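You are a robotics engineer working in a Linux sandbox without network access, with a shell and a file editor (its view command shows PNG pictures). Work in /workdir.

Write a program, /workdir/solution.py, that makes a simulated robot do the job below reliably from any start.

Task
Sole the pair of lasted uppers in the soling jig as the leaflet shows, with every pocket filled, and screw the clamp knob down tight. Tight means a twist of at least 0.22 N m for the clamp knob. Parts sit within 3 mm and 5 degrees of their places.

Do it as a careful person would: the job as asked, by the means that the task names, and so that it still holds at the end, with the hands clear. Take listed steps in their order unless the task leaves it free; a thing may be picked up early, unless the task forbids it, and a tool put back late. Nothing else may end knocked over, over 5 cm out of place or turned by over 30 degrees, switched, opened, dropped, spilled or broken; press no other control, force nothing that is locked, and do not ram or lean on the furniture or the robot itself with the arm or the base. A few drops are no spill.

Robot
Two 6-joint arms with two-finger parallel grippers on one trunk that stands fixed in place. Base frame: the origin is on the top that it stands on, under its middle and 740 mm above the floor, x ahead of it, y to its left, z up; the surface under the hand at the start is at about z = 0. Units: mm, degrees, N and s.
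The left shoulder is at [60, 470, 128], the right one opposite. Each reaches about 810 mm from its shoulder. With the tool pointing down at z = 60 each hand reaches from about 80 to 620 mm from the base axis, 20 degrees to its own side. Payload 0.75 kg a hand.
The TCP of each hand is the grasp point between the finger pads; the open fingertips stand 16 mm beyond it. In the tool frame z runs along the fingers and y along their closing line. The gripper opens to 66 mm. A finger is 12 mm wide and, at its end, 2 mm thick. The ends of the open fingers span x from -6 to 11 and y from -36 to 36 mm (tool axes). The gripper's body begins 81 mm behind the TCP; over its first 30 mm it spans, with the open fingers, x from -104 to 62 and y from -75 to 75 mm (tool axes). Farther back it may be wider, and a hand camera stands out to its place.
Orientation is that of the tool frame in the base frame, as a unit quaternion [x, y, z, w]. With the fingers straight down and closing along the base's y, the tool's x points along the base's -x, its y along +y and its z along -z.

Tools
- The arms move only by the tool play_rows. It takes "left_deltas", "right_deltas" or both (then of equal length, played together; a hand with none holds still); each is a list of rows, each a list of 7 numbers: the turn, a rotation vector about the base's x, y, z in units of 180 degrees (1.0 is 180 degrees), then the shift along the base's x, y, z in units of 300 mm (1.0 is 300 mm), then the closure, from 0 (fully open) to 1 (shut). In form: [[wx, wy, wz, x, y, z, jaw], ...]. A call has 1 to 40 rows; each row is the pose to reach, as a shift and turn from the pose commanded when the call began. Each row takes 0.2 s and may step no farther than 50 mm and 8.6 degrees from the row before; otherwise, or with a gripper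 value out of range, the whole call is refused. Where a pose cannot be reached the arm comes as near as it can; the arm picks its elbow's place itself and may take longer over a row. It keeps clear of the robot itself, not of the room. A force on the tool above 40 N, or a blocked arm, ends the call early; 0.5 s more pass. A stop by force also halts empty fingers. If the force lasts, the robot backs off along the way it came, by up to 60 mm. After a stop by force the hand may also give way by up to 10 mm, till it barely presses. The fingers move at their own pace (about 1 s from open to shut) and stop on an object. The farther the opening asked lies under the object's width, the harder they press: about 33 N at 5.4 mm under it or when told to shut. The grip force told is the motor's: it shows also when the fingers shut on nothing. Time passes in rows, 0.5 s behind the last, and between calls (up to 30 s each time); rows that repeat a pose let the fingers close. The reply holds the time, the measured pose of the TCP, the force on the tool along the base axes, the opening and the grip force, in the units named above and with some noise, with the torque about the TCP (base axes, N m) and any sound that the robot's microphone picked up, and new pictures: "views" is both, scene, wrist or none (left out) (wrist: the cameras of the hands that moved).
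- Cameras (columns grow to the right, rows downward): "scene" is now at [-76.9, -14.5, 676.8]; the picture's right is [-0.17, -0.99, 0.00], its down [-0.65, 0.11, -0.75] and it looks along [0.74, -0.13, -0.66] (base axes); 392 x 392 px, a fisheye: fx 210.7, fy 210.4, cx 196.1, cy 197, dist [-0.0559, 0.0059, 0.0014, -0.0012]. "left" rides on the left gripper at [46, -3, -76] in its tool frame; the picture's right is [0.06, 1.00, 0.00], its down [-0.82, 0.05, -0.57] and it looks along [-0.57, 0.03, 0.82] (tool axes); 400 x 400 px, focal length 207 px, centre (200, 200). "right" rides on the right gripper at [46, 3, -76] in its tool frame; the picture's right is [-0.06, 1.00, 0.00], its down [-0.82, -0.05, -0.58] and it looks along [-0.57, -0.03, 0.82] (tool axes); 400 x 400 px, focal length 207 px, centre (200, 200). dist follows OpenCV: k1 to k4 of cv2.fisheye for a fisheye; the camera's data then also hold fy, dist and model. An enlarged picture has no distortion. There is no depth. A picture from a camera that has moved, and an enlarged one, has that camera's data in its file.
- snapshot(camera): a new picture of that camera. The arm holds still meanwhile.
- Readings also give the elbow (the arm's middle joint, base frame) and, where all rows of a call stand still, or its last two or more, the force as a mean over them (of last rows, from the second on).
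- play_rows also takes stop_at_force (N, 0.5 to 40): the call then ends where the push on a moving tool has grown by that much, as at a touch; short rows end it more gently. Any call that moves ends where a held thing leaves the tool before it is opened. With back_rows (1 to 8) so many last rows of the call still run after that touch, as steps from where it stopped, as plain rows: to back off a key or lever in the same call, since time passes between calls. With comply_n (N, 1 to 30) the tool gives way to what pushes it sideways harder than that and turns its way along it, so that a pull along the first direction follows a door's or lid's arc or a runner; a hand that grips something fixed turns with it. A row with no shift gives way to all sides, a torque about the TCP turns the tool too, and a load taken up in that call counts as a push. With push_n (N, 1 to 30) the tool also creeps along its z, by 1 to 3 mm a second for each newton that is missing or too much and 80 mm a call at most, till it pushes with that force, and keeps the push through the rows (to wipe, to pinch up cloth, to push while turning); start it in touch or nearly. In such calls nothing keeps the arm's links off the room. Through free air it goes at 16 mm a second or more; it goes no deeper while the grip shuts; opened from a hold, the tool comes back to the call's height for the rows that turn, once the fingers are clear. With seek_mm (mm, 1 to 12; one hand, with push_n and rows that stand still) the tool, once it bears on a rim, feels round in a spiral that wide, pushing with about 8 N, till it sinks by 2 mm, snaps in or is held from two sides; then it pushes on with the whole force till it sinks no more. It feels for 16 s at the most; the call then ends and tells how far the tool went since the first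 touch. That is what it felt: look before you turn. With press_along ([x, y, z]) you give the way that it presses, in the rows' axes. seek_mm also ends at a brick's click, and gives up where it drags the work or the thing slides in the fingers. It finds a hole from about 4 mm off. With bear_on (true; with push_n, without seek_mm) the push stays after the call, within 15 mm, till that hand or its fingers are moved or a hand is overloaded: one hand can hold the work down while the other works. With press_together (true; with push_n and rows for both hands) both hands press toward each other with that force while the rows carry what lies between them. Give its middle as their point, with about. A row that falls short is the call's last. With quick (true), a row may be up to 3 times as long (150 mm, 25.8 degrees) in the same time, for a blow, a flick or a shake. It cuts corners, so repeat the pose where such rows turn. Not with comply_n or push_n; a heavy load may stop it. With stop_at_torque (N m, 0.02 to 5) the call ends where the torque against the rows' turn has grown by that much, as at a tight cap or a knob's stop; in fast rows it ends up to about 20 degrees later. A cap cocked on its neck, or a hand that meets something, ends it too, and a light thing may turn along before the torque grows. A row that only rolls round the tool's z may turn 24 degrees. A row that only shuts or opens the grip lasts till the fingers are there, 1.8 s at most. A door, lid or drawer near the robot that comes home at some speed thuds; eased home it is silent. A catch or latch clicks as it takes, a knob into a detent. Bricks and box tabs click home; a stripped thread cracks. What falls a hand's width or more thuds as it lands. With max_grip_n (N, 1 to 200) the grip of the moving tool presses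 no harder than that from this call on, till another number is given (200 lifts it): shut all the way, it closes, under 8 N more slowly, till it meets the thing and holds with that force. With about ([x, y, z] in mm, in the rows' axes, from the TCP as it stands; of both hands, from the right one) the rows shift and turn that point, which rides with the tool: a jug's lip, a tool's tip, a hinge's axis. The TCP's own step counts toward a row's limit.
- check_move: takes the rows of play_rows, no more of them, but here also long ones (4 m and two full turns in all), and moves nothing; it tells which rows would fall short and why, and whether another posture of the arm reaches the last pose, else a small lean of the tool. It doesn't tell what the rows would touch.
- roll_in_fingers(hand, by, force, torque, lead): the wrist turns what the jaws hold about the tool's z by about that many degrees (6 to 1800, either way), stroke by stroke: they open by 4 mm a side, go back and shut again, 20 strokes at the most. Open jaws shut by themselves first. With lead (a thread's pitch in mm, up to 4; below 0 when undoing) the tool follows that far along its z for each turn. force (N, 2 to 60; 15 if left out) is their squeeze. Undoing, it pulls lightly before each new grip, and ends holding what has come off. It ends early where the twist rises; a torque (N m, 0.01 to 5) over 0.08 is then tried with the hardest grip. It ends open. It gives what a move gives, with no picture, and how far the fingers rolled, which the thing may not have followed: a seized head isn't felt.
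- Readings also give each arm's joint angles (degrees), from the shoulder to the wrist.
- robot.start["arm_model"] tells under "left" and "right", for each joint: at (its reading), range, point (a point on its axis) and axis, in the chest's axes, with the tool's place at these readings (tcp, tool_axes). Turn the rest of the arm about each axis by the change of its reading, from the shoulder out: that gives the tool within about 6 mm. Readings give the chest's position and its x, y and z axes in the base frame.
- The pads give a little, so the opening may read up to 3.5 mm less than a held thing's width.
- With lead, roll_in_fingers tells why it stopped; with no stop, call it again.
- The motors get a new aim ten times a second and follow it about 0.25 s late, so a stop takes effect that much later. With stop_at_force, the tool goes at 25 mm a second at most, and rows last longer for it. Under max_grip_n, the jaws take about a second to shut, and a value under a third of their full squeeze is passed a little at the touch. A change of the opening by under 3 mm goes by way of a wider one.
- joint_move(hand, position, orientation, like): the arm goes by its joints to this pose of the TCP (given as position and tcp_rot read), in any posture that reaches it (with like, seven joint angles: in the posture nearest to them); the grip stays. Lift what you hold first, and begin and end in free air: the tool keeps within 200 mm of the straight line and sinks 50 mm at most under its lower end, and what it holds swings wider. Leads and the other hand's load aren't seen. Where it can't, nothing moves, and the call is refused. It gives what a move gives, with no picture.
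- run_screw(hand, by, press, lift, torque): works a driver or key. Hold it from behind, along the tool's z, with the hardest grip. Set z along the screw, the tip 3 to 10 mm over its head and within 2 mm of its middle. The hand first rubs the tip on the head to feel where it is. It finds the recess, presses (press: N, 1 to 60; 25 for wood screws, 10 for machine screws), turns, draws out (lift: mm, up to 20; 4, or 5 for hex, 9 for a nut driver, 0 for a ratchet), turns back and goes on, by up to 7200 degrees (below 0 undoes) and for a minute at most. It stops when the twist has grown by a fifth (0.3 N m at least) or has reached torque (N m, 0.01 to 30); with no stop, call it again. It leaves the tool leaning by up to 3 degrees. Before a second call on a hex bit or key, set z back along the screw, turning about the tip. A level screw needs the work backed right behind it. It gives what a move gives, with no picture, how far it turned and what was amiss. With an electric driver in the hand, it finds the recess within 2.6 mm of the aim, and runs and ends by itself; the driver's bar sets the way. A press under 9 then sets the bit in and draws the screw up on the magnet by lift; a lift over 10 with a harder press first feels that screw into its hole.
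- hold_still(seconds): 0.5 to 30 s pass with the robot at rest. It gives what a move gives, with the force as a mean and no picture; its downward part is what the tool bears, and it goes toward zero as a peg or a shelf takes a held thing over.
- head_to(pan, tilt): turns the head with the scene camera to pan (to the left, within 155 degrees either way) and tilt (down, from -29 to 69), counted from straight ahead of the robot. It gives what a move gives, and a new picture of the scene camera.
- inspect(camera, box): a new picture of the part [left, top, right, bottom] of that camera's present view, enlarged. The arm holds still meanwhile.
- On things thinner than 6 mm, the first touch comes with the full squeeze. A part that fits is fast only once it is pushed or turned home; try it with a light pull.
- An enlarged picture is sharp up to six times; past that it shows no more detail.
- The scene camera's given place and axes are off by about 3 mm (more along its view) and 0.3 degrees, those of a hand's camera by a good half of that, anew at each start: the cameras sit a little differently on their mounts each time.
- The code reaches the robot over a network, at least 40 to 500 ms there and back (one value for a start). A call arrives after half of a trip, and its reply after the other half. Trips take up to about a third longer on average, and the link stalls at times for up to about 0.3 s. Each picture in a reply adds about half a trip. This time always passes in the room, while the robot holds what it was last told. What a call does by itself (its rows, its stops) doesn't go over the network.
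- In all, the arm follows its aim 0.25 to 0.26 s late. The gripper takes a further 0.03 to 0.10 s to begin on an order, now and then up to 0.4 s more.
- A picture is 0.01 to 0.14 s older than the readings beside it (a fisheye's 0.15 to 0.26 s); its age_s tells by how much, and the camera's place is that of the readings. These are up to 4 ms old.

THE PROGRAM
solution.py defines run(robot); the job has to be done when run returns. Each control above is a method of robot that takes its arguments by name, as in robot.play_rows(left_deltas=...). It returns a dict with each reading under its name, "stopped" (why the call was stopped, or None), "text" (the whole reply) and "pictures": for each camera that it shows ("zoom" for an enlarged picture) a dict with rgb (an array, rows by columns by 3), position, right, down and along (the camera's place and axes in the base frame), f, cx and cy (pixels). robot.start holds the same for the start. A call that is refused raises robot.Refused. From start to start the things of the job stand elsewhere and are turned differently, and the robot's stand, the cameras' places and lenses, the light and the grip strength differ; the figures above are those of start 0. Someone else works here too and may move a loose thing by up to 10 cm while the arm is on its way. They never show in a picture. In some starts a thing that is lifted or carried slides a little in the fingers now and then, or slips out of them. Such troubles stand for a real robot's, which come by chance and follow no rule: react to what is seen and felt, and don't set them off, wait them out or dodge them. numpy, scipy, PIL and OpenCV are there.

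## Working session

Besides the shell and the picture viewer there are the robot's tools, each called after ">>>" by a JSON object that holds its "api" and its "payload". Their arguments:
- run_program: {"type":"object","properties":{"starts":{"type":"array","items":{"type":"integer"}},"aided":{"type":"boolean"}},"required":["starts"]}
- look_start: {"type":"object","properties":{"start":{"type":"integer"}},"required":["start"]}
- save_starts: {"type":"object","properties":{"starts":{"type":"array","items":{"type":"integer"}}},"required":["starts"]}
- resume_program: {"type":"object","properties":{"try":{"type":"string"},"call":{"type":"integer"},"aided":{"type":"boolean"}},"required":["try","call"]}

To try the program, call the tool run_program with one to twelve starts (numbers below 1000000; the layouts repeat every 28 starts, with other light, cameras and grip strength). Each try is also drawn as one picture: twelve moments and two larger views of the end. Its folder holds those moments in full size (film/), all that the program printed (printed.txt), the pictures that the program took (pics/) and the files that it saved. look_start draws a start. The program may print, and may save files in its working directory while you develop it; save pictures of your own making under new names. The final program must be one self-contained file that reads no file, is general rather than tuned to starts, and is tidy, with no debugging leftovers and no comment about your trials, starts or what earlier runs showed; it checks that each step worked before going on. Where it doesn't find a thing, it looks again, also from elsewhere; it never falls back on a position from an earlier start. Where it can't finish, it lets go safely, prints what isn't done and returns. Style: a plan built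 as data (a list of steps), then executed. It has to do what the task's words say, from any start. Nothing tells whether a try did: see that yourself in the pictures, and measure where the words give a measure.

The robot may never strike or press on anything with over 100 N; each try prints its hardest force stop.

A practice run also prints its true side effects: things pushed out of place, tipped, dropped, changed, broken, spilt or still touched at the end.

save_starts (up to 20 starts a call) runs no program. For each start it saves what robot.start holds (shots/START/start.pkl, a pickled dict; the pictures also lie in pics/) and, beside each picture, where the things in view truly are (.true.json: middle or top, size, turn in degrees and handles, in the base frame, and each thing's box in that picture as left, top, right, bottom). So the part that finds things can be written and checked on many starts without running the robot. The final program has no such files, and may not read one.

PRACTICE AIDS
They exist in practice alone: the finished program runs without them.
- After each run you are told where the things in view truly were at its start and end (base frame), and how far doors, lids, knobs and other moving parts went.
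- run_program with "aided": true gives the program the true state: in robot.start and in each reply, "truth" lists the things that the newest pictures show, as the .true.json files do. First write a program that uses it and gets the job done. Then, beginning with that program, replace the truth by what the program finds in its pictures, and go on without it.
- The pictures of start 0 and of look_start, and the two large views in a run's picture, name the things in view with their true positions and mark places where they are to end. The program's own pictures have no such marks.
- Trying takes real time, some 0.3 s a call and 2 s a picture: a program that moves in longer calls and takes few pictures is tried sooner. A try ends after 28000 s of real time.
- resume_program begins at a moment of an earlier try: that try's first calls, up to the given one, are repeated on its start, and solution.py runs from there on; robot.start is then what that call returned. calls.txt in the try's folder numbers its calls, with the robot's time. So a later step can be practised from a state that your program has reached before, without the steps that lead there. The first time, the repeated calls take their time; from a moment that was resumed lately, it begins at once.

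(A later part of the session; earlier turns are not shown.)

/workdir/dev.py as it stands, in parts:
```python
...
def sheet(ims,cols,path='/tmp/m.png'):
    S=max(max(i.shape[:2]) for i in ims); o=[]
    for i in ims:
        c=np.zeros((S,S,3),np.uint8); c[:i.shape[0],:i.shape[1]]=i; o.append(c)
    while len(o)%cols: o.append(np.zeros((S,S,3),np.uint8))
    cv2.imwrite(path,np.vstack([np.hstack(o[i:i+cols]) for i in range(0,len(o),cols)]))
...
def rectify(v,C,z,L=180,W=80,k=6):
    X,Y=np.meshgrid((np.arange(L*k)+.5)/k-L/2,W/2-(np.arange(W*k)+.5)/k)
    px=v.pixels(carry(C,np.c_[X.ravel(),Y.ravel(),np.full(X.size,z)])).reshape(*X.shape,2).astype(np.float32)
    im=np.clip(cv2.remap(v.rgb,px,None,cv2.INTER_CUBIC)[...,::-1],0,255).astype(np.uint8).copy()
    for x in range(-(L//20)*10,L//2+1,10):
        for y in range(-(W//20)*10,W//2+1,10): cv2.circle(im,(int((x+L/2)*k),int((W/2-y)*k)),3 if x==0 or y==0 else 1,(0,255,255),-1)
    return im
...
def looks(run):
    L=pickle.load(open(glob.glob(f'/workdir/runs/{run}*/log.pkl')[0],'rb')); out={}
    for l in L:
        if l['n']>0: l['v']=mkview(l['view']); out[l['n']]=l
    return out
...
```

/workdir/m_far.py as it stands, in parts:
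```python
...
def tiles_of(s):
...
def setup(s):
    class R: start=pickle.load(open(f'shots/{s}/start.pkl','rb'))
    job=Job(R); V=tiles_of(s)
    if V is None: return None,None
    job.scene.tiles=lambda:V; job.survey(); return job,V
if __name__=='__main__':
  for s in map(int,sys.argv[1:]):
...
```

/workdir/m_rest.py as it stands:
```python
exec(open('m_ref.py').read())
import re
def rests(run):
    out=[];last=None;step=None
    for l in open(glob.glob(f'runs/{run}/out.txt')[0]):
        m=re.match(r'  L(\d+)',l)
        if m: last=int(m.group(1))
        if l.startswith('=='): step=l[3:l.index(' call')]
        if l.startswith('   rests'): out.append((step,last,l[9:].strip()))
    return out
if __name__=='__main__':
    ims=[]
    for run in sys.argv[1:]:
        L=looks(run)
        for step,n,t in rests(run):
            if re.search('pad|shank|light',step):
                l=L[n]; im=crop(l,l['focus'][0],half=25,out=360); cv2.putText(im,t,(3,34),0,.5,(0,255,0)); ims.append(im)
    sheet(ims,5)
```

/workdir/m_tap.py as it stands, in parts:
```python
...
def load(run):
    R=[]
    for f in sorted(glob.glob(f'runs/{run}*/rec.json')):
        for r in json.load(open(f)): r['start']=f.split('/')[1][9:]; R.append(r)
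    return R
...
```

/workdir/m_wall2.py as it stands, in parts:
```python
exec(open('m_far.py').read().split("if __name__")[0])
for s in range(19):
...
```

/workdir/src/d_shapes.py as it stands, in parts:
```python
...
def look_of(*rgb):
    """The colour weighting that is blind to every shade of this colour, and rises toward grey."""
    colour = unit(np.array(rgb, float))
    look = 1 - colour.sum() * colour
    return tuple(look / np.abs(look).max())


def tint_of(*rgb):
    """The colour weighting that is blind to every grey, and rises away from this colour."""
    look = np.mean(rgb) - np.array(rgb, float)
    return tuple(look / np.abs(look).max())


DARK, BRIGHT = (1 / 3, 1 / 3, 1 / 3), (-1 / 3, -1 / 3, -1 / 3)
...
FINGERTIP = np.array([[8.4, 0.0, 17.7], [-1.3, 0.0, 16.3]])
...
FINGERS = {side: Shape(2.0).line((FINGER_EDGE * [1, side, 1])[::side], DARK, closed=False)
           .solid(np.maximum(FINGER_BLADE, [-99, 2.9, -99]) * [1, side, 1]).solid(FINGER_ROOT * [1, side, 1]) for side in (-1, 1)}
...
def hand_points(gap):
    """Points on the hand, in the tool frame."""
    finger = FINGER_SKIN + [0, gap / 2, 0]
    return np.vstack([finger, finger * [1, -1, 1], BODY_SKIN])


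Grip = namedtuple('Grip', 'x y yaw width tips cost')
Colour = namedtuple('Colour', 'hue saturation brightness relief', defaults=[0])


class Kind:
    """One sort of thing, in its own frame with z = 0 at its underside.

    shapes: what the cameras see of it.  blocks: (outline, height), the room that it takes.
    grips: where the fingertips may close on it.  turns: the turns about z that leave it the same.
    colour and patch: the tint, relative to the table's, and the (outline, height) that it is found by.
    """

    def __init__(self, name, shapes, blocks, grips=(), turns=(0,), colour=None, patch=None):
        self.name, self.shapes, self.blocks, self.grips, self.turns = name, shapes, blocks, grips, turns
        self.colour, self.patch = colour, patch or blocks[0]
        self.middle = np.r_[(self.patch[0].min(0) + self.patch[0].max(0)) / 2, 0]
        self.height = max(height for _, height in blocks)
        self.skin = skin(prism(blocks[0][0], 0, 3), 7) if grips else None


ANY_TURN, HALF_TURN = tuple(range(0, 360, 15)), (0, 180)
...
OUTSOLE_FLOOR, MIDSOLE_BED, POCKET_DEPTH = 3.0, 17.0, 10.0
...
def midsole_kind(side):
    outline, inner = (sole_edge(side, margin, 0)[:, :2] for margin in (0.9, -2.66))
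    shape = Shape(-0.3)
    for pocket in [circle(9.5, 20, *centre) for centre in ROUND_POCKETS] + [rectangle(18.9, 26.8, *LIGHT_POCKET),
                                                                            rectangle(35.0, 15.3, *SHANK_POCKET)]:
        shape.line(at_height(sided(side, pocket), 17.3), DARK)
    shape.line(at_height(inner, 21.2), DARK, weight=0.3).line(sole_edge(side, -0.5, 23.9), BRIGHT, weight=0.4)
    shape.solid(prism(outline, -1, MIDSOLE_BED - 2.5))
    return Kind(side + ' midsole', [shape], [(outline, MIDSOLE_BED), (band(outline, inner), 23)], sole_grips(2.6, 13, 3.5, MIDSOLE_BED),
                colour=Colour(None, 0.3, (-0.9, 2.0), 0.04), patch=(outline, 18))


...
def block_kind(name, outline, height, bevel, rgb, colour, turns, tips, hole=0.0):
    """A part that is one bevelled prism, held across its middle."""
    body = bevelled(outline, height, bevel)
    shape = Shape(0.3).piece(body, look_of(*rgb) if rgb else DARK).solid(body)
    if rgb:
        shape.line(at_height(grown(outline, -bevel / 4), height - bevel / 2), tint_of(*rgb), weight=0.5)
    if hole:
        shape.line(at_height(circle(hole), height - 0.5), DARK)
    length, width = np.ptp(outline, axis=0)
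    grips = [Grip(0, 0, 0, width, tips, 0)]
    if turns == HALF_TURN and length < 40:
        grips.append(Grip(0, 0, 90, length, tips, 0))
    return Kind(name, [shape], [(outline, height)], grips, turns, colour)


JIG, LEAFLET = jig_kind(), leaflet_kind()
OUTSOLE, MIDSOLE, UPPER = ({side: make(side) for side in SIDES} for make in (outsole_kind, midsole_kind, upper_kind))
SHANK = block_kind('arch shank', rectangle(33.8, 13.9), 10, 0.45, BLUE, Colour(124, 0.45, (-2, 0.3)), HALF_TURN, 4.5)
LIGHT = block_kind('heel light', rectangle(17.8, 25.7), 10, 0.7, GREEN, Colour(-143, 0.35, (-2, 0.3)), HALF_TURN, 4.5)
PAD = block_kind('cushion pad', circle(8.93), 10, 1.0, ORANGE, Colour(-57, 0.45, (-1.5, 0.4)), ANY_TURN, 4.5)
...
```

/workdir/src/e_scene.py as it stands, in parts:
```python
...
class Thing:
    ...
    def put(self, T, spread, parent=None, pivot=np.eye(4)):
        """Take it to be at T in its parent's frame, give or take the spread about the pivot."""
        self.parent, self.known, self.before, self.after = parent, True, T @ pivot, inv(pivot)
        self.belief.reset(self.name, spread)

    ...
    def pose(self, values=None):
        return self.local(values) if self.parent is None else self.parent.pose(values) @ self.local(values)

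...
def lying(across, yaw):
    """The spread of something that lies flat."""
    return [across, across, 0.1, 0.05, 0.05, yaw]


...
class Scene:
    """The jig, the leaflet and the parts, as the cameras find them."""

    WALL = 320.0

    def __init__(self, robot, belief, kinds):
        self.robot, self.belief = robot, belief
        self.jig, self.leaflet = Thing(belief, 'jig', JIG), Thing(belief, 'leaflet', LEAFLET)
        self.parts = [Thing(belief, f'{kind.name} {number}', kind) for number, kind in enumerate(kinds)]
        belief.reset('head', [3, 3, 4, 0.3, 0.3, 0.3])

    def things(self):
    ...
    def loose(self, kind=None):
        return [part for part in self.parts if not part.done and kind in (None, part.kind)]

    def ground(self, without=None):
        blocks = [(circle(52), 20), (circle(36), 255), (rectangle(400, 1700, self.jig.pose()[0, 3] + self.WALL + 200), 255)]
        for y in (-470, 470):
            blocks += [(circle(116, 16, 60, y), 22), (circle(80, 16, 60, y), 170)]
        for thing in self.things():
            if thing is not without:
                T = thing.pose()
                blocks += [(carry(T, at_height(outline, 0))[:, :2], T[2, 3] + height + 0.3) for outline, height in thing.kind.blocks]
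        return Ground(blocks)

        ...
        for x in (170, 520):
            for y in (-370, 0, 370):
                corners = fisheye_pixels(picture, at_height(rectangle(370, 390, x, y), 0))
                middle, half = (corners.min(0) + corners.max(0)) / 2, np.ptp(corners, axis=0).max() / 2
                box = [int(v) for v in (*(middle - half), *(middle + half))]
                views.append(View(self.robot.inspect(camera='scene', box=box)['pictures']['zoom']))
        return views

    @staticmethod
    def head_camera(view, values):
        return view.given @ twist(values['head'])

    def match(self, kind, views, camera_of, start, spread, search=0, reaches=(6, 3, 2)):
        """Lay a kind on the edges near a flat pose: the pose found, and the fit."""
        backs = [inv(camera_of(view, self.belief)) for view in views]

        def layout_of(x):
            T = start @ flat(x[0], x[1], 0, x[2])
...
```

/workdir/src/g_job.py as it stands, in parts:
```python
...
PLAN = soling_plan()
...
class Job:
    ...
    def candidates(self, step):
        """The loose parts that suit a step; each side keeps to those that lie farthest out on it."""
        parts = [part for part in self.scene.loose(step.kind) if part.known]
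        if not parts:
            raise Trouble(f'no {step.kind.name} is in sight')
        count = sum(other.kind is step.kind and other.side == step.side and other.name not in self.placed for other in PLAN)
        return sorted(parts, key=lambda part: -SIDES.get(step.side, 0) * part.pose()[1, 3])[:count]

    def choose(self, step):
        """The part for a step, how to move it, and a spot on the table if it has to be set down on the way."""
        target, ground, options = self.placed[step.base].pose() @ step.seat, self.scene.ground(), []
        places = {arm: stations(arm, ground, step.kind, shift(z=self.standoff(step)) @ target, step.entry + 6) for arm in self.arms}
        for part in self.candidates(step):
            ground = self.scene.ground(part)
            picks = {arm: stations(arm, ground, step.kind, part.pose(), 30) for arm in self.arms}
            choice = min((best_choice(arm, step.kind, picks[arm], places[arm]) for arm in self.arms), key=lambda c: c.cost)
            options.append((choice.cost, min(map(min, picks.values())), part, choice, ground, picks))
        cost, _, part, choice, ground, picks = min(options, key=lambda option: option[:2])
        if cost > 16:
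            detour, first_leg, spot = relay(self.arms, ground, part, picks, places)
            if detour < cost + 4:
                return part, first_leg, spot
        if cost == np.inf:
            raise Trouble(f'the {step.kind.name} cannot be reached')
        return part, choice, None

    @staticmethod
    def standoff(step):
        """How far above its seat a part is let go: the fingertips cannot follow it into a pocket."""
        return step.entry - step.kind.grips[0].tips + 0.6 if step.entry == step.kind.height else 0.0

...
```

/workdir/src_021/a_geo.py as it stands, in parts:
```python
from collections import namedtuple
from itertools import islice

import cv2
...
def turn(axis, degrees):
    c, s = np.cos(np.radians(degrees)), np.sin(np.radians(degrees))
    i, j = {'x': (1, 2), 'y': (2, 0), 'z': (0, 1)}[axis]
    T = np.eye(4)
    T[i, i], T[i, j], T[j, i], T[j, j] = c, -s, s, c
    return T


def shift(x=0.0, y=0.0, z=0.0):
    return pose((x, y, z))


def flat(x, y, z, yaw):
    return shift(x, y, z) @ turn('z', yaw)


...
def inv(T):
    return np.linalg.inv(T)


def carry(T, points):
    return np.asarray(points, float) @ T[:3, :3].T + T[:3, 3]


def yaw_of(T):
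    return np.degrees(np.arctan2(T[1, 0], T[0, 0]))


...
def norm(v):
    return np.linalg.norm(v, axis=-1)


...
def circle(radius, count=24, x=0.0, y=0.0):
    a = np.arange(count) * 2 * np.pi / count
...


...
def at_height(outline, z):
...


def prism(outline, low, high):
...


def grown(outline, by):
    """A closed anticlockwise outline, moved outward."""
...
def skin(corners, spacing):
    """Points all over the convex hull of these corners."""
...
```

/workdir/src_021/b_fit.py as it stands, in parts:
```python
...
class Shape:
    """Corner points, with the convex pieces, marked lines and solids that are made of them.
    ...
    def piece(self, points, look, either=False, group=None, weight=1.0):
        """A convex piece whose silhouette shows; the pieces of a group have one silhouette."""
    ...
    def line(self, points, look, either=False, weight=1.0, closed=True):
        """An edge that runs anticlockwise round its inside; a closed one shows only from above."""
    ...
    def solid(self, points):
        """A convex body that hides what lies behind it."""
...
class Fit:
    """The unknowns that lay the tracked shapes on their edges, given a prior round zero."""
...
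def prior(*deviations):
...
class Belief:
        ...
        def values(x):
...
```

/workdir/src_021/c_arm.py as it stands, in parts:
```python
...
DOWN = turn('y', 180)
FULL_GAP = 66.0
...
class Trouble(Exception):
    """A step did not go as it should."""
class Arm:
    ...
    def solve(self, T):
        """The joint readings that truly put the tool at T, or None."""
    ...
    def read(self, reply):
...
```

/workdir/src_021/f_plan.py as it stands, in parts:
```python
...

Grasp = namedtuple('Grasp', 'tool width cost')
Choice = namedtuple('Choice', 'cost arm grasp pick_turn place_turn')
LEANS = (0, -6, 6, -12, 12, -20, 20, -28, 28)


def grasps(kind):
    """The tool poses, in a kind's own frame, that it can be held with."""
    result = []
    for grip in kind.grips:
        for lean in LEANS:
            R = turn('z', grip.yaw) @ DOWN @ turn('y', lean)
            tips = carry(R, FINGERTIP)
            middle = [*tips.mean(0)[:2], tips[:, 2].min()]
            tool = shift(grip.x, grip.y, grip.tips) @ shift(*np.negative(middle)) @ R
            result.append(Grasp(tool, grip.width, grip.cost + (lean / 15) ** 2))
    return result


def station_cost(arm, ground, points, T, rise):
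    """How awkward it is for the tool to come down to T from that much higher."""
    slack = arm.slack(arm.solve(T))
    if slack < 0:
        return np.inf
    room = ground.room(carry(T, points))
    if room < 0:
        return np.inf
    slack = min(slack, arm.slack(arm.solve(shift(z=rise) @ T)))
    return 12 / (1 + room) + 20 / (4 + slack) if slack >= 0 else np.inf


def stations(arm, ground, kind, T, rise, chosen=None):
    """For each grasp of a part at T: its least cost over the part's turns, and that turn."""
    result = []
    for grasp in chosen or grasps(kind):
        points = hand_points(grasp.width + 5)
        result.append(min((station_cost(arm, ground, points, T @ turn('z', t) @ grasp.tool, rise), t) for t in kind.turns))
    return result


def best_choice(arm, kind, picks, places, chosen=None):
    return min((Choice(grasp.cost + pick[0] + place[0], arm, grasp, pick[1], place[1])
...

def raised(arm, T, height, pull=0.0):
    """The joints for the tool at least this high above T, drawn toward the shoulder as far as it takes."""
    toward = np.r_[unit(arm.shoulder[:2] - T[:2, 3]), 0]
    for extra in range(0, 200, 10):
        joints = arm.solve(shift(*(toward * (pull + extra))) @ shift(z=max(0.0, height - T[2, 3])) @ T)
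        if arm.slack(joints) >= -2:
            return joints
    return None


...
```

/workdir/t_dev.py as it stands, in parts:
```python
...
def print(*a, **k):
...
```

View /tmp/m.png

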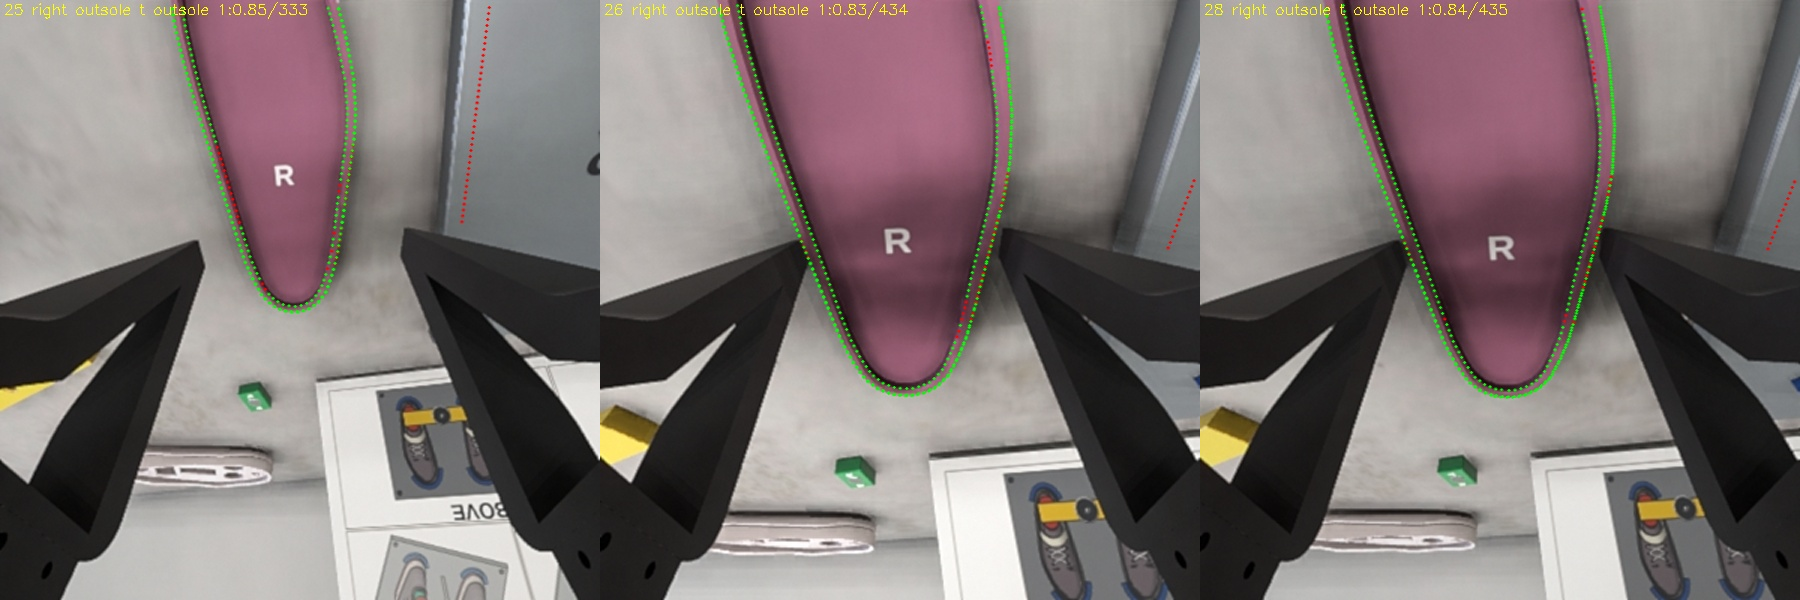

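```bash
cd /workdir && rm -rf src_023 && cp -r src src_023 && python - <<'EOF'
import re
def sub(f,a,b,n=1):
    s=open(f).read(); assert s.count(a)>=1,(f,a); open(f,'w').write(s.replace(a,b) if n==0 else s.replace(a,b,n))
sub('src/a_geo.py',"from itertools import islice\n","from functools import cache\nfrom itertools import islice, product\n")
f='src/d_shapes.py'
sub(f,'''    shape = Shape(0.3).piece(body, look_of(*rgb) if rgb else DARK).solid(body)
    if rgb:
        shape.line(at_height(grown(outline, -bevel / 4), height - bevel / 2), tint_of(*rgb), weight=0.5)
    if hole:
        shape.line(at_height(circle(hole), height - 0.5), DARK)
    length, width = np.ptp(outline, axis=0)
    grips = [Grip(0, 0, 0, width, tips, 0)]
    if turns == HALF_TURN and length < 40:
        grips.append(Grip(0, 0, 90, length, tips, 0))
    return Kind(name, [shape], [(outline, height)], grips, turns, colour)
''','''    shape = Shape(0.3).piece(body, look_of(*rgb) if rgb else DARK).solid(body)
    if rgb:
        shape.piece(body, tint_of(*rgb), weight=0.5)
    if hole:
        shape.line(at_height(circle(hole), height - 0.5), DARK)
    length, width = np.ptp(outline, axis=0)
    grips = [Grip(0, 0, 0, width, tips, 0)]
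    if length > FULL_GAP:
        grips += [Grip(x, 0, 0, width, tips, ROUGH + abs(x) / 25) for x in (-50, -25, 25, 50)]
    elif turns == HALF_TURN:
        grips.append(Grip(0, 0, 90, length, tips, 0 if length < 40 else ROUGH))
    kind = Kind(name, [shape], [(outline, height)], grips, turns, colour)
    if height == POCKET_DEPTH:
        kind.sunk = [Shape().line(at_height(grown(outline, -bevel / 4), height - bevel / 2), look_of(*rgb))]
    return kind
''')
sub(f,"Grip = namedtuple('Grip', 'x y yaw width tips cost')\n","Grip = namedtuple('Grip', 'x y yaw width tips cost')\nROUGH = 3.4  # a grip that costs this much or more only serves to move a part about the table\n")
sub(f,"    shapes: what the cameras see of it.  blocks: (outline, height), the room that it takes.\n","    shapes, sunk: what the cameras see of it, free and in its place.  blocks: (outline, height), the room that it takes.\n")
sub(f,"        self.colour, self.patch = colour, patch or blocks[0]\n","        self.colour, self.patch, self.sunk = colour, patch or blocks[0], shapes\n")
sub(f,"MIDSOLE_BED - 2.5))","MIDSOLE_BED - 1.2))")
sub('src/e_scene.py',"WALL = 320.0","WALL = 330.0")
s=open('src/f_plan.py').read()
i,j=s.index("Grasp = namedtuple"),s.index("def raised(")
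s=s[:i]+'''Grasp = namedtuple('Grasp', 'tool width cost')
Hold = namedtuple('Hold', 'arm grasp')
Choice = namedtuple('Choice', 'cost arm grasp pick_turn place_turn')
LEANS, CANTS = (0, -6, 6, -12, 12, -20, 20, -28, 28, -36, 36), (0, -8, 8, -15, 15, -22, 22)


@cache
def grasps(kind):
    """The tool poses, in a kind's own frame, that it can be held with: leaning about the closing line, or canted across it."""
    result = []
    for grip, lean, cant in product(kind.grips, LEANS, CANTS[:1] if kind.turns == ANY_TURN else CANTS):
        drop = grip.width * np.tan(np.radians(abs(cant)))
        lower_tip = min(grip.tips, kind.height - 2.2 - drop)
        if lower_tip >= 2.2:
            R = turn('z', grip.yaw) @ DOWN @ turn('x', cant) @ turn('y', lean)
            tips = carry(R, FINGERTIP)
            tool = shift(grip.x, grip.y, lower_tip + drop / 2) @ shift(*-tips.mean(0)[:2], -tips[:, 2].min()) @ R
            result.append(Grasp(tool, grip.width, grip.cost + (lean / 15) ** 2 + (ROUGH + (cant / 10) ** 2 if cant else 0)))
    return result


def station_cost(arm, ground, points, T, rise):
    """How awkward it is for the tool to come down to T from that much higher."""
    slack = arm.slack(arm.solve(T))
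    if slack < 0:
        return np.inf
    room = ground.room(carry(T, points))
    if room < 0:
        return np.inf
    slack = min(slack, arm.slack(arm.solve(shift(z=rise) @ T)))
    return 12 / (1 + room) + 20 / (4 + slack) if slack >= 0 else np.inf


def stations(holds, ground, kind, T, rise=30):
    """For each hold of a part at T: its least cost over the part's turns, and that turn."""
    result = []
    for arm, grasp in holds:
        points = hand_points(grasp.width + 5)
        result.append(min((station_cost(arm, ground, points, T @ turn('z', t) @ grasp.tool, rise), t) for t in kind.turns))
    return result


def best_choice(holds, picks, places):
    return min((Choice(grasp.cost + pick[0] + place[0], arm, grasp, pick[1], place[1])
                for (arm, grasp), pick, place in zip(holds, picks, places)), key=lambda choice: choice.cost)


def cheapest(holds, entries, count=4):
    """The few holds that suit a station best, and their entries."""
    return zip(*sorted(zip(holds, entries), key=lambda pair: pair[0].grasp.cost + pair[1][0])[:count])


def free_spots(ground, kind, near):
    """Some poses near a point at which a part can lie on the table with room all round."""
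    grid = sorted(((x, y) for x in range(110, 440, 30) for y in range(-420, 421, 30)), key=lambda p: norm(np.subtract(p, near)))
    yaws = [0] if kind.turns == ANY_TURN else range(0, 360 // len(kind.turns), 45)
    margin = skin(prism(grown(kind.blocks[0][0], 6), 1, 3), 6)
    spots = (flat(x, y, 0, yaw) for x, y in grid for yaw in yaws)
    return list(islice((spot for spot in spots if ground.room(carry(spot, margin)) >= 11), 12 * len(yaws)))


def relay(holds, ground, part, final_holds, places):
    """The best way to move a part to a free spot from which it can be put in its place: (cost, choice, spot)."""
    kind, best = part.kind, (np.inf, None, None)
    first, picks = cheapest(holds, stations(holds, ground, kind, part.pose()))
    second, places = cheapest(final_holds, places)
    for spot in free_spots(ground, kind, (200, (first[0].arm.shoulder[1] + second[0].arm.shoulder[1]) * 0.3)):
        choice = best_choice(first, picks, stations(first, ground, kind, spot))
        onward = best_choice(second, stations(second, ground, kind, spot), places)
        best = min(best, (choice.cost + onward.cost, choice, spot), key=lambda entry: entry[0])
    return best


'''+s[j:]
open('src/f_plan.py','w').write(s)
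s=open('src/g_job.py').read()
i,j=s.index("    def choose(self, step):"),s.index("    @staticmethod\n    def standoff")
s=s[:i]+'''    def choose(self, step):
        """The part for a step, how to move it, and a spot on the table if it has to be set down on the way."""
        target = shift(z=self.standoff(step)) @ self.placed[step.base].pose() @ step.seat
        holds = [Hold(arm, grasp) for arm in self.arms for grasp in grasps(step.kind)]
        exact = [hold for hold in holds if hold.grasp.cost < ROUGH]
        options = []
        for part in self.candidates(step):
            ground = self.scene.ground(part)
            places = stations(exact, ground, step.kind, target, step.entry + 6)
            choice = best_choice(exact, stations(exact, ground, step.kind, part.pose()), places)
            options.append((choice.cost, part, choice, None))
            if choice.cost > 14:
                cost, first_leg, spot = relay(holds, ground, part, exact, places)
                options.append((max(14, cost - 4), part, first_leg, spot))
        cost, *best = min(options, key=lambda option: option[0])
        if cost == np.inf:
            raise Trouble(f'the {step.kind.name} cannot be reached')
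        return best

'''+s[j:]
open('src/g_job.py','w').write(s)
EOF
cat > m_plan.py <<'EOF'
exec(open('m_far.py').read().split("if __name__")[0])
for s in map(int,sys.argv[1:]):
    job,V=setup(s)
    if not job: continue
    print('start',s,[p.name for p in job.scene.parts if not p.known],flush=True)
    for step in PLAN[:-1]:
        t0=time.time()
        try:
          for leg in range(3):
            part,c,spot=job.choose(step); T=part.pose()@turn('z',c.pick_turn)@c.grasp.tool; g=job.scene.ground(part); P=hand_points(c.grasp.width+5)
            W=(spot if spot is not None else shift(z=job.standoff(step))@job.placed[step.base].pose()@step.seat)@turn('z',c.place_turn)@c.grasp.tool
            if spot is not None or c.cost>9: print(f'  {step.name:17s} {c.arm.side:5s} cost {c.cost:4.1f} lean {np.degrees(np.arccos(-T[2,2])):2.0f} cant {np.degrees(np.arcsin(T[2,1])):3.0f} x {c.grasp.tool[0,3]:.0f} w {c.grasp.width:.0f} room {g.room(carry(T,P))},{g.room(carry(W,P))} slack {c.arm.slack(c.arm.solve(T)):.0f},{c.arm.slack(c.arm.solve(W)):.0f}',T[:2,3].round(),'' if spot is None else f'RELAY {spot[:2,3]}',f'{time.time()-t0:.1f}s',flush=True)
            if spot is None: break
            part.put(spot,lying(1,1))
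        except Trouble as e: print('  ',step.name,'TROUBLE',e,flush=True); part=[p for p in job.scene.loose(step.kind)][0]
        part.put(step.seat,lying(1,1),job.placed[step.base]); part.done=True; job.placed[step.name]=part
EOF
(OMP_NUM_THREADS=1 python m_plan.py 0 1 2 3 4 5 6 7 8 > /tmp/p1.txt 2>&1 & OMP_NUM_THREADS=1 python m_plan.py 9 10 11 12 13 14 15 16 17 18 > /tmp/p2.txt 2>&1; wait); cat /tmp/p1.txt /tmp/p2.txt
```

```text
start 0 []
start 1 []
   right arch shank TROUBLE the arch shank cannot be reached
   right heel light TROUBLE the heel light cannot be reached
  right upper       left  cost  2.4 lean  0 cant  -0 x -40 w 18 room 15,15 slack 44,40 [510. 449.] RELAY [140.  30.] 1.5s
  right cap         left  cost  2.5 lean  0 cant  -0 x 4 w 28 room 15,15 slack 41,35 [160. 134.] RELAY [140.   0.] 2.0s
start 2 []
start 3 []
  press bar         right cost  7.8 lean 10 cant   8 x 5 w 28 room 15,15 slack 8,48 [ 661. -329.] RELAY [ 230. -240.] 2.1s
start 4 []
start 5 []
start 6 []
  right upper       left  cost  2.4 lean  0 cant  -0 x -47 w 18 room 15,15 slack 43,39 [314. 418.] RELAY [170.  30.] 1.6s
  press bar         right cost  8.1 lean  8 cant   8 x 4 w 28 room 6,15 slack 13,45 [ 625. -312.] RELAY [ 230. -240.] 1.4s
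start 7 []
  press bar         right cost  8.4 lean  6 cant   0 x -48 w 28 room 11,15 slack 29,36 [ 520. -220.] RELAY [140.  60.] 1.8s
start 8 []
start 9 []
start 10 []
  right arch shank  right cost 19.5 lean 39 cant -15 x -7 w 14 room 1,15 slack 17,45 [ 111. -349.] RELAY [ 230. -270.] 1.7s
  left heel light   left  cost 11.6 lean 12 cant   0 x -0 w 26 room 2,1 slack 40,33 [188.  43.]  0.2s
start 11 []
  left outsole      left  cost 11.5 lean  0 cant  -0 x -4 w 3 room 15,15 slack 32,39 [399. 114.] RELAY [140.   0.] 2.2s
start 12 []
start 13 []
start 14 []
start 15 []
start 16 []
start 17 []
start 18 []
```

```bash
cd /workdir && cat > /tmp/q.py <<'EOF'
exec(open('m_far.py').read().split("if __name__")[0])
def top(job,path,box=None):
    g=job.scene.ground(); im=np.clip(g.levels[...,0].astype(float)**0.5*16,0,255).astype(np.uint8)[::-1,::-1]
    return im
ims=[]
for s in (1,10,11):
    job,V=setup(s); sc=job.scene
    print(s,sc.jig.pose()[:2,3],[(p.name[-9:],*p.pose()[:2,3].astype(int).tolist(),round(yaw_of(p.pose()))) for p in sc.parts])
    ims.append(cv2.resize(top(job,None)[100:950,200:1500],None,fx=.6,fy=.6))
    if s==1: cv2.imwrite('/tmp/m2.png',V[3].rgb[...,::-1])
cv2.imwrite('/tmp/m.png',np.vstack([np.hstack(ims[:2]),np.hstack([ims[2],cv2.resize(cv2.imread('/tmp/m2.png',0),ims[2].shape[::-1])])]))
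EOF
python /tmp/q.py
```

```text
1 [410.42 -20.2 ] [('outsole 0', 431, 174, 0), ('outsole 1', 370, -214, -15), ('midsole 2', 441, 264, 6), ('midsole 3', 448, -342, -8), ('h shank 4', 321, 319, 0), ('h shank 5', 504, -71, 90), ('l light 6', 192, 308, 173), ('l light 7', 145, -384, 67), ('ion pad 8', 431, 361, 2), ('ion pad 9', 122, 177, -4), ('on pad 10', 293, -352, -2), ('on pad 11', 102, -241, -3), ('on pad 12', 322, -311, 0), ('on pad 13', 503, 117, 1), (' upper 14', 379, -443, 10), (' upper 15', 518, 409, -77), ('ss cap 16', 156, 134, 4), ('ss cap 17', 290, 253, 56), ('ss bar 18', 556, -501, 5), ('p knob 19', 245, 20, -6)]
10 [303.59 -17.16] [('outsole 0', 337, 161, 1), ('outsole 1', 288, -210, 172), ('midsole 2', 258, 305, -180), ('midsole 3', 550, -368, 72), ('h shank 4', 129, 299, 47), ('h shank 5', 106, -356, 93), ('l light 6', 453, -274, 96), ('l light 7', 188, 43, 10), ('ion pad 8', 219, 435, 2), ('ion pad 9', 122, -75, -1), ('on pad 10', 69, -94, 2), ('on pad 11', 146, -370, 0), ('on pad 12', 244, -378, 0), ('on pad 13', 91, 45, 1), (' upper 14', 400, 448, 68), (' upper 15', 273, -495, -85), ('ss cap 16', 50, -326, 33), ('ss cap 17', 151, 188, 36), ('ss bar 18', 394, -444, 109), ('p knob 19', 134, 116, 5)]
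11 [359.71 -67.59] [('outsole 0', 394, 87, 180), ('outsole 1', 380, -240, 1), ('midsole 2', 489, 203, 168), ('midsole 3', 351, -340, 4), ('h shank 4', 49, -198, 139), ('h shank 5', 79, 201, 93), ('l light 6', 26, -303, 93), ('l light 7', 232, -25, 132), ('ion pad 8', 454, 414, 1), ('ion pad 9', 298, 428, 0), ('on pad 10', 165, -198, -1), ('on pad 11', 128, 152, 0), ('on pad 12', 257, -403, 1), ('on pad 13', 237, -289, -2), (' upper 14', 286, 230, -100), (' upper 15', 461, -515, 109), ('ss cap 16', 261, -471, 24), ('ss cap 17', 51, 107, -154), ('ss bar 18', 591, -429, 141), ('p knob 19', 143, 83, 3)][ WARN:0@22.556] global loadsave.cpp:1063 imwrite_ Unsupported depth image for selected encoder is fallbacked to CV_8U.
```

View /tmp/m.png

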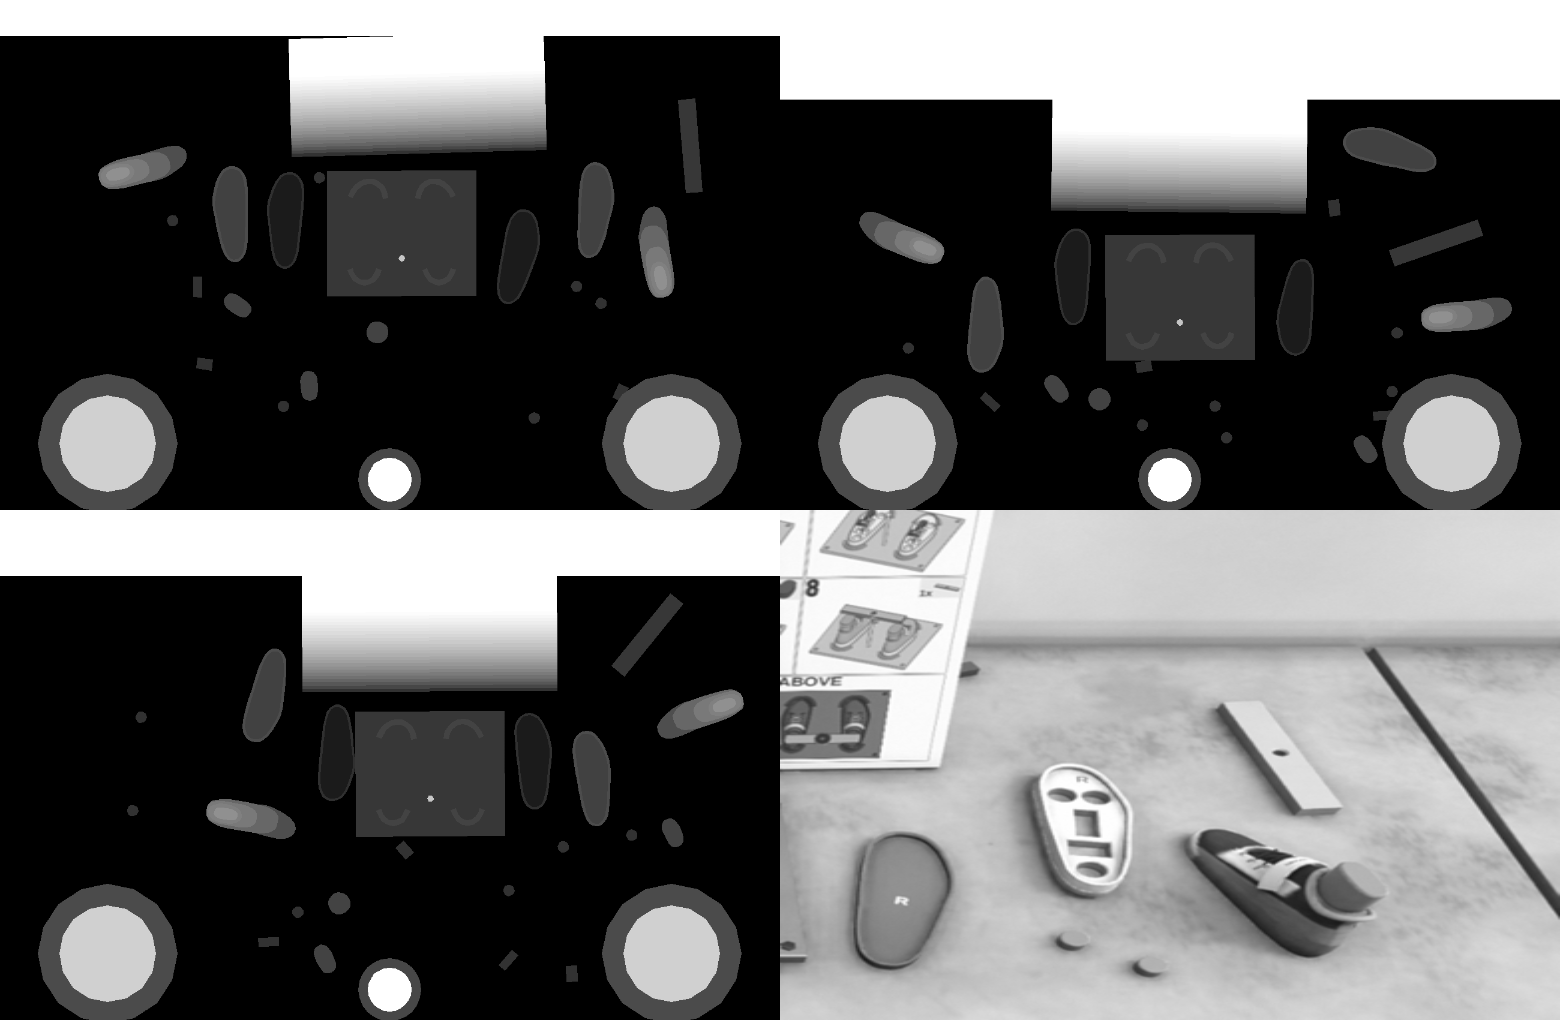

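```bash
cd /workdir && cat > /tmp/q.py <<'EOF'
exec(open('m_far.py').read().split("if __name__")[0])
ims=[]
for s,k,y0 in ((1,0,-470),(10,0,-470),(10,2,470)):
    V=tiles_of(s); v=V[k]
    ims.append(rectify(v,inv(v.given)@shift(80,y0+np.sign(-y0)*40,0),0,260,260,2))
    ims.append(cv2.resize(v.rgb[...,::-1].astype(np.uint8),(520,520)))
    print(v.given[:3,3])
sheet(ims,3)
R=pickle.load(open('shots/1/start.pkl','rb')); print(R['arm_model']['right'])
EOF
python /tmp/q.py
```

```text
[-93.4  -0.  651.5]
[-93.4  -0.  651.5]
[-93.4  -0.  651.5]
{'at': [50.93, 14.05, 0.0, 61.12, 0.02, 105.45, 50.78], 'range': [[-175.0, 175.0], [-104.0, 70.0], [0.0, 0.0], [2.0, 178.0], [-175.0, 175.0], [-105.0, 126.0], [-175.0, 175.0]], 'point': [[60.0, -470.0, -48.0], [60.0, -470.0, 0.0], [60.0, -470.0, 0.0], [142.3, -368.6, 276.6], [264.2, -218.5, 327.8], [325.1, -143.5, 353.4], [324.4, -144.3, 248.7]], 'axis': [[0.0, 0.0, 1.0], [-0.7764, 0.6303, 0.0], [0.0, 0.0, 0.0], [-0.7764, 0.6303, 0.0], [0.6093, 0.7505, 0.256], [-0.7764, 0.6302, 0.0004], [-0.0071, -0.0081, -0.9999]], 'slides': [False, False, False, False, False, False, False], 'tcp': [323.8, -145.1, 153.7], 'tool_axes': [[-1.0, -0.0019, 0.0064], [-0.002, 1.0, -0.0081], [-0.0063, -0.0081, -0.9999]]}
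```

View /tmp/m.png

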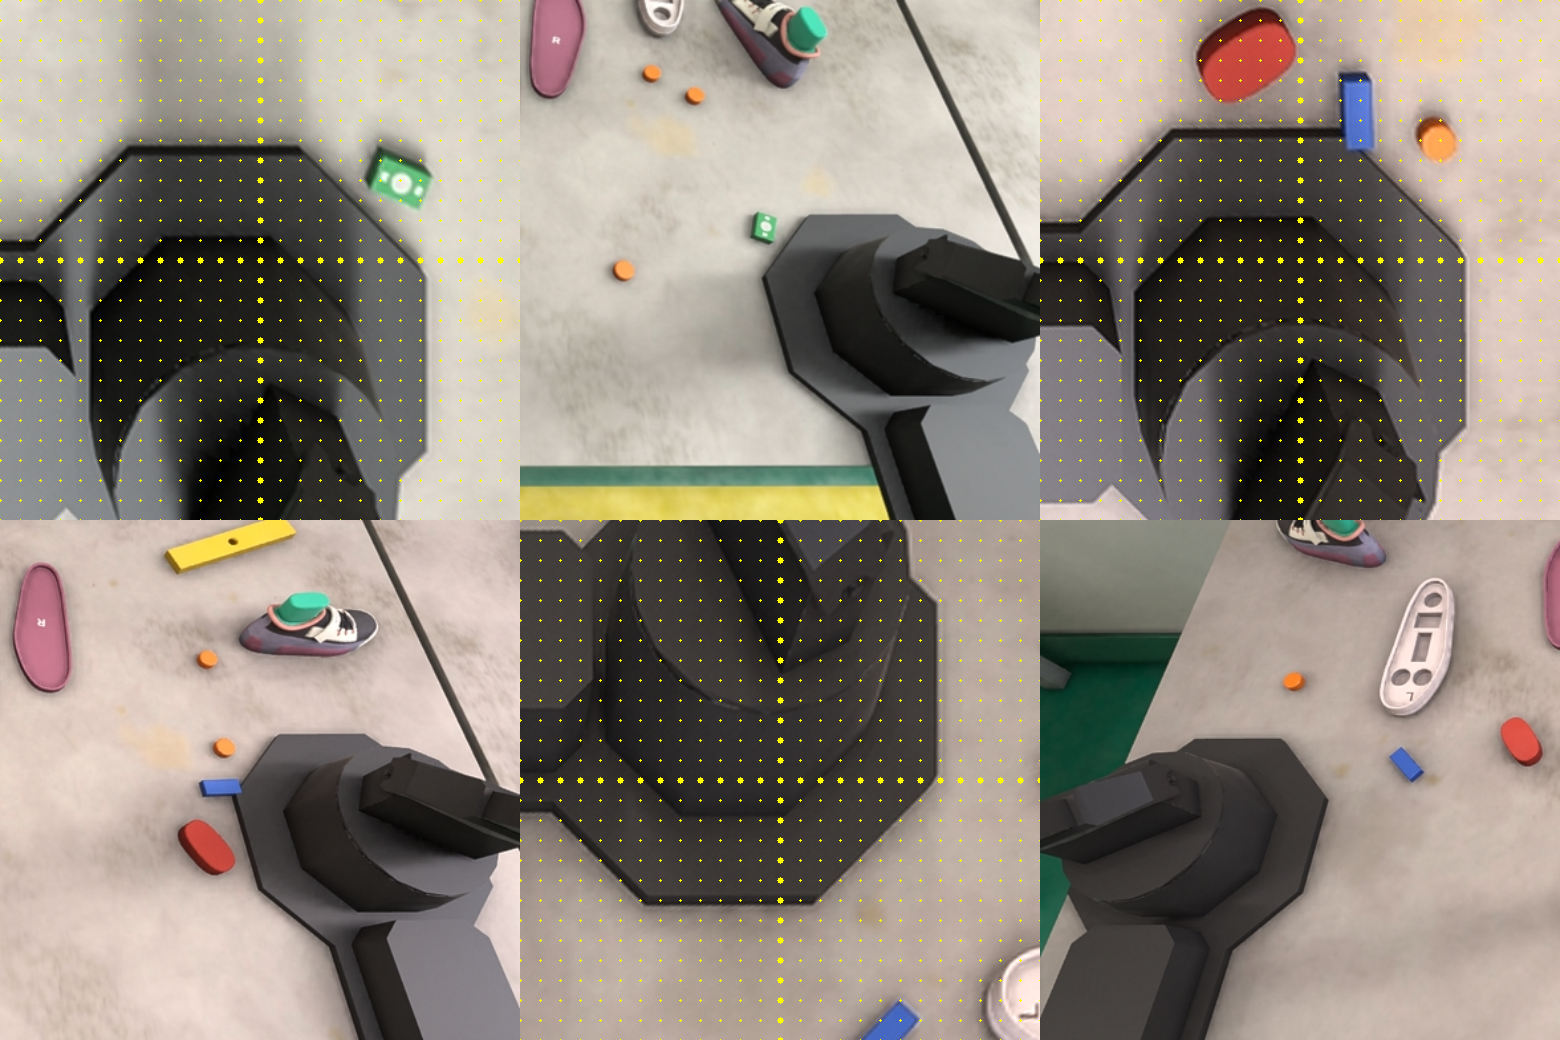

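```bash
cd /workdir && python - <<'EOF'
def sub(f,a,b,n=1):
    s=open(f).read(); assert s.count(a)>=1,(f,a); open(f,'w').write(s.replace(a,b,n))
sub('src/e_scene.py',"blocks += [(circle(116, 16, 60, y), 22), (circle(80, 16, 60, y), 170)]","blocks += [(circle(106, 16, 60, y)[1::2], 6), (circle(70, 16, 60, y), 170)]")
EOF
cat > m_flush.py <<'EOF'
exec(open('m_rest.py').read().split("if __name__")[0])
for run in sys.argv[1:]:
    L=looks(run)
    for step,n,t in rests(run):
        if not re.search('pad|shank|light',step): continue
        l=L[n]; name=l['focus'][0]; k=KIND[l['things'][name][0]]; st=[s for s in PLAN if s.name==step][0]
        mid=[v[1] for v in l['things'].values() if v[0]==st.base][0]; M=KIND[st.base].shapes[0]; v=l['v']; C=inv(l['cam'])@mid
        fing=[(v,FINGERS[q],inv(l['cam'])@l['tool']@shift(y=q*l['gap']/2),False) for q in(-1,1)]
        S=C@st.seat; eye=inv(S)[:3,3]-[0,0,10]; ang=np.degrees(np.arctan2(norm(eye[:2]),eye[2]))
        out=f'{run[4:]:8s} L{n:<4d}{step:17s} ang {ang:2.0f} d {norm(eye):3.0f} '
        for sh in (k.shapes[0],k.sunk[0]):
            fs=[Fit(lambda x:[(v,sh,S@shift(*x),True),(v,M,C,False)]+fing,np.array([0,0,z]),prior([.35,.35,4]),(5,3,2)) for z in (0.,5.)]
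            out+=' | '+'  '.join(f'{f.x[2]:4.1f} {f.merit:.2f}' for f in fs)+f' n{fs[0].counts}'
        print(out)
EOF
python m_flush.py 021_start8 021_start2 021_start7 021_start9
```

```text
start8   L68  left arch shank   ang 12 d 130  |  1.6 0.90   1.6 0.90 n[54] |  3.5 0.85   3.5 0.84 n[40]
start8   L74  right arch shank  ang 15 d 128  |  2.4 0.66   2.5 0.64 n[54] |  4.8 0.53   4.9 0.52 n[41]
start8   L94  left heel light   ang 29 d 181  |  0.6 0.76   0.6 0.76 n[24] |  0.2 0.66   0.2 0.66 n[23]
start8   L102 right heel light  ang 24 d 170  |  2.4 0.62   2.4 0.62 n[40] |  2.6 0.48   2.6 0.48 n[25]
start8   L114 left heel pad     ang 46 d 161  |  4.5 0.52   4.5 0.52 n[20] | -0.4 0.47   3.4 0.28 n[15]
start8   L126 left outer pad    ang 18 d 127  |  1.7 0.69   1.7 0.70 n[28] |  2.4 0.47   2.4 0.47 n[23]
start8   L140 left inner pad    ang 23 d 140  |  3.1 0.49   3.1 0.50 n[24] |  0.1 0.31   0.5 0.28 n[19]
start8   L150 right heel pad    ang 47 d 165  |  0.1 0.79   0.2 0.79 n[14] | -0.6 0.65  -0.6 0.66 n[15]
start8   L160 right outer pad   ang 32 d 142  |  2.0 0.60   2.0 0.60 n[22] |  2.1 0.45   2.1 0.45 n[18]
start8   L172 right inner pad   ang 12 d 129  |  5.5 0.60   5.7 0.60 n[32] |  5.8 0.48   5.8 0.50 n[23]
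start2   L40  left arch shank   ang 16 d 125  |  2.1 0.82   2.1 0.81 n[56] |  2.9 0.55   2.9 0.55 n[42]
start2   L48  right arch shank  ang 14 d 132  |  3.3 0.62   3.2 0.62 n[54] |  4.0 0.48   4.4 0.51 n[40]
start2   L56  left heel light   ang 24 d 167  |  1.5 0.67   1.5 0.67 n[44] |  0.8 0.56   0.8 0.56 n[26]
start2   L66  right heel light  ang 48 d 163  |  0.3 0.76   0.3 0.76 n[34] | -0.5 0.69  -0.5 0.69 n[22]
start2   L76  left heel pad     ang 30 d 173  |  1.0 0.63   1.0 0.63 n[18] |  0.7 0.41   0.7 0.41 n[15]
start2   L86  left outer pad    ang 29 d 141  |  1.8 0.70   1.8 0.70 n[22] |  2.0 0.48   2.1 0.48 n[19]
start2   L102 left inner pad    ang 14 d 126  |  2.8 0.66   2.8 0.66 n[30] |  3.7 0.46   3.7 0.46 n[24]
start2   L114 right heel pad    ang 47 d 165  |  0.2 0.77   0.2 0.77 n[14] | -0.6 0.64  -0.6 0.64 n[14]
start2   L126 right outer pad   ang 31 d 144  |  2.5 0.63   2.5 0.63 n[22] | -1.6 0.63   2.6 0.38 n[18]
start2   L134 right inner pad   ang 23 d 170  |  2.9 0.63   2.9 0.62 n[20] |  3.3 0.44   3.3 0.45 n[16]
start7   L48  left arch shank   ang 37 d 155  |  1.8 0.65   1.8 0.65 n[38] |  1.8 0.49   1.8 0.49 n[30]
start7   L58  right arch shank  ang 17 d 130  |  3.4 0.76   3.4 0.76 n[52] |  4.3 0.63   4.3 0.62 n[40]
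start7   L74  left heel light   ang  4 d 132  |  5.9 0.73   5.9 0.74 n[72] |  8.4 0.79   8.4 0.79 n[36]
start7   L104 right heel light  ang 42 d 181  |  2.1 0.70   2.1 0.70 n[32] |  0.7 0.69   0.8 0.69 n[21]
start7   L110 left heel pad     ang 31 d 171  |  2.2 0.44   2.2 0.44 n[18] | -1.3 0.37  -0.1 0.37 n[15]
start7   L124 left outer pad    ang 41 d 162  |  1.9 0.73   1.9 0.73 n[18] |  2.0 0.42   2.0 0.42 n[16]
start7   L138 left inner pad    ang 28 d 177  |  1.2 0.74   1.2 0.74 n[16] |  0.9 0.54   0.9 0.54 n[15]
start7   L152 right heel pad    ang 18 d 130  | -1.6 0.61  -1.6 0.61 n[26] | -0.1 0.41   0.2 0.40 n[22]
start7   L162 right outer pad   ang 35 d 146  |  3.8 0.50   3.8 0.50 n[24] | -2.0 0.38   4.4 0.42 n[18]
start7   L176 right inner pad   ang 14 d 133  |  4.2 0.59   4.2 0.59 n[30] |  4.7 0.50   4.7 0.50 n[22]
start9   L56  left arch shank   ang 13 d 127  |  2.2 0.87   2.2 0.87 n[52] |  4.0 0.80   4.0 0.80 n[41]
start9   L64  right arch shank  ang 16 d 128  |  4.0 0.72   4.1 0.70 n[54] |  4.8 0.59   4.9 0.60 n[41]
start9   L80  left heel light   ang 30 d 173  |  1.2 0.68   1.2 0.68 n[38] | -1.3 0.49   1.2 0.48 n[24]
start9   L88  right heel light  ang 25 d 170  |  2.5 0.67   2.5 0.67 n[40] |  3.0 0.52   3.0 0.51 n[25]
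start9   L100 left heel pad     ang 29 d 172  |  0.6 0.77   0.6 0.76 n[16] |  0.2 0.59   0.2 0.60 n[15]
start9   L114 left outer pad    ang 43 d 155  |  2.2 0.70   2.2 0.70 n[20] |  1.9 0.42   2.0 0.42 n[16]
start9   L126 left inner pad    ang 14 d 130  |  1.7 0.60   1.7 0.60 n[28] |  2.4 0.43   2.4 0.43 n[23]
start9   L136 right heel pad    ang 26 d 128  |  0.5 0.60   0.5 0.60 n[24] |  0.0 0.00  -0.1 0.41 n[0]
start9   L146 right outer pad   ang 33 d 142  |  2.0 0.60   2.0 0.60 n[22] |  1.9 0.35   1.9 0.35 n[18]
start9   L158 right inner pad   ang 28 d 140  |  3.2 0.63   3.3 0.63 n[22] |  3.5 0.47   3.5 0.47 n[19]
```

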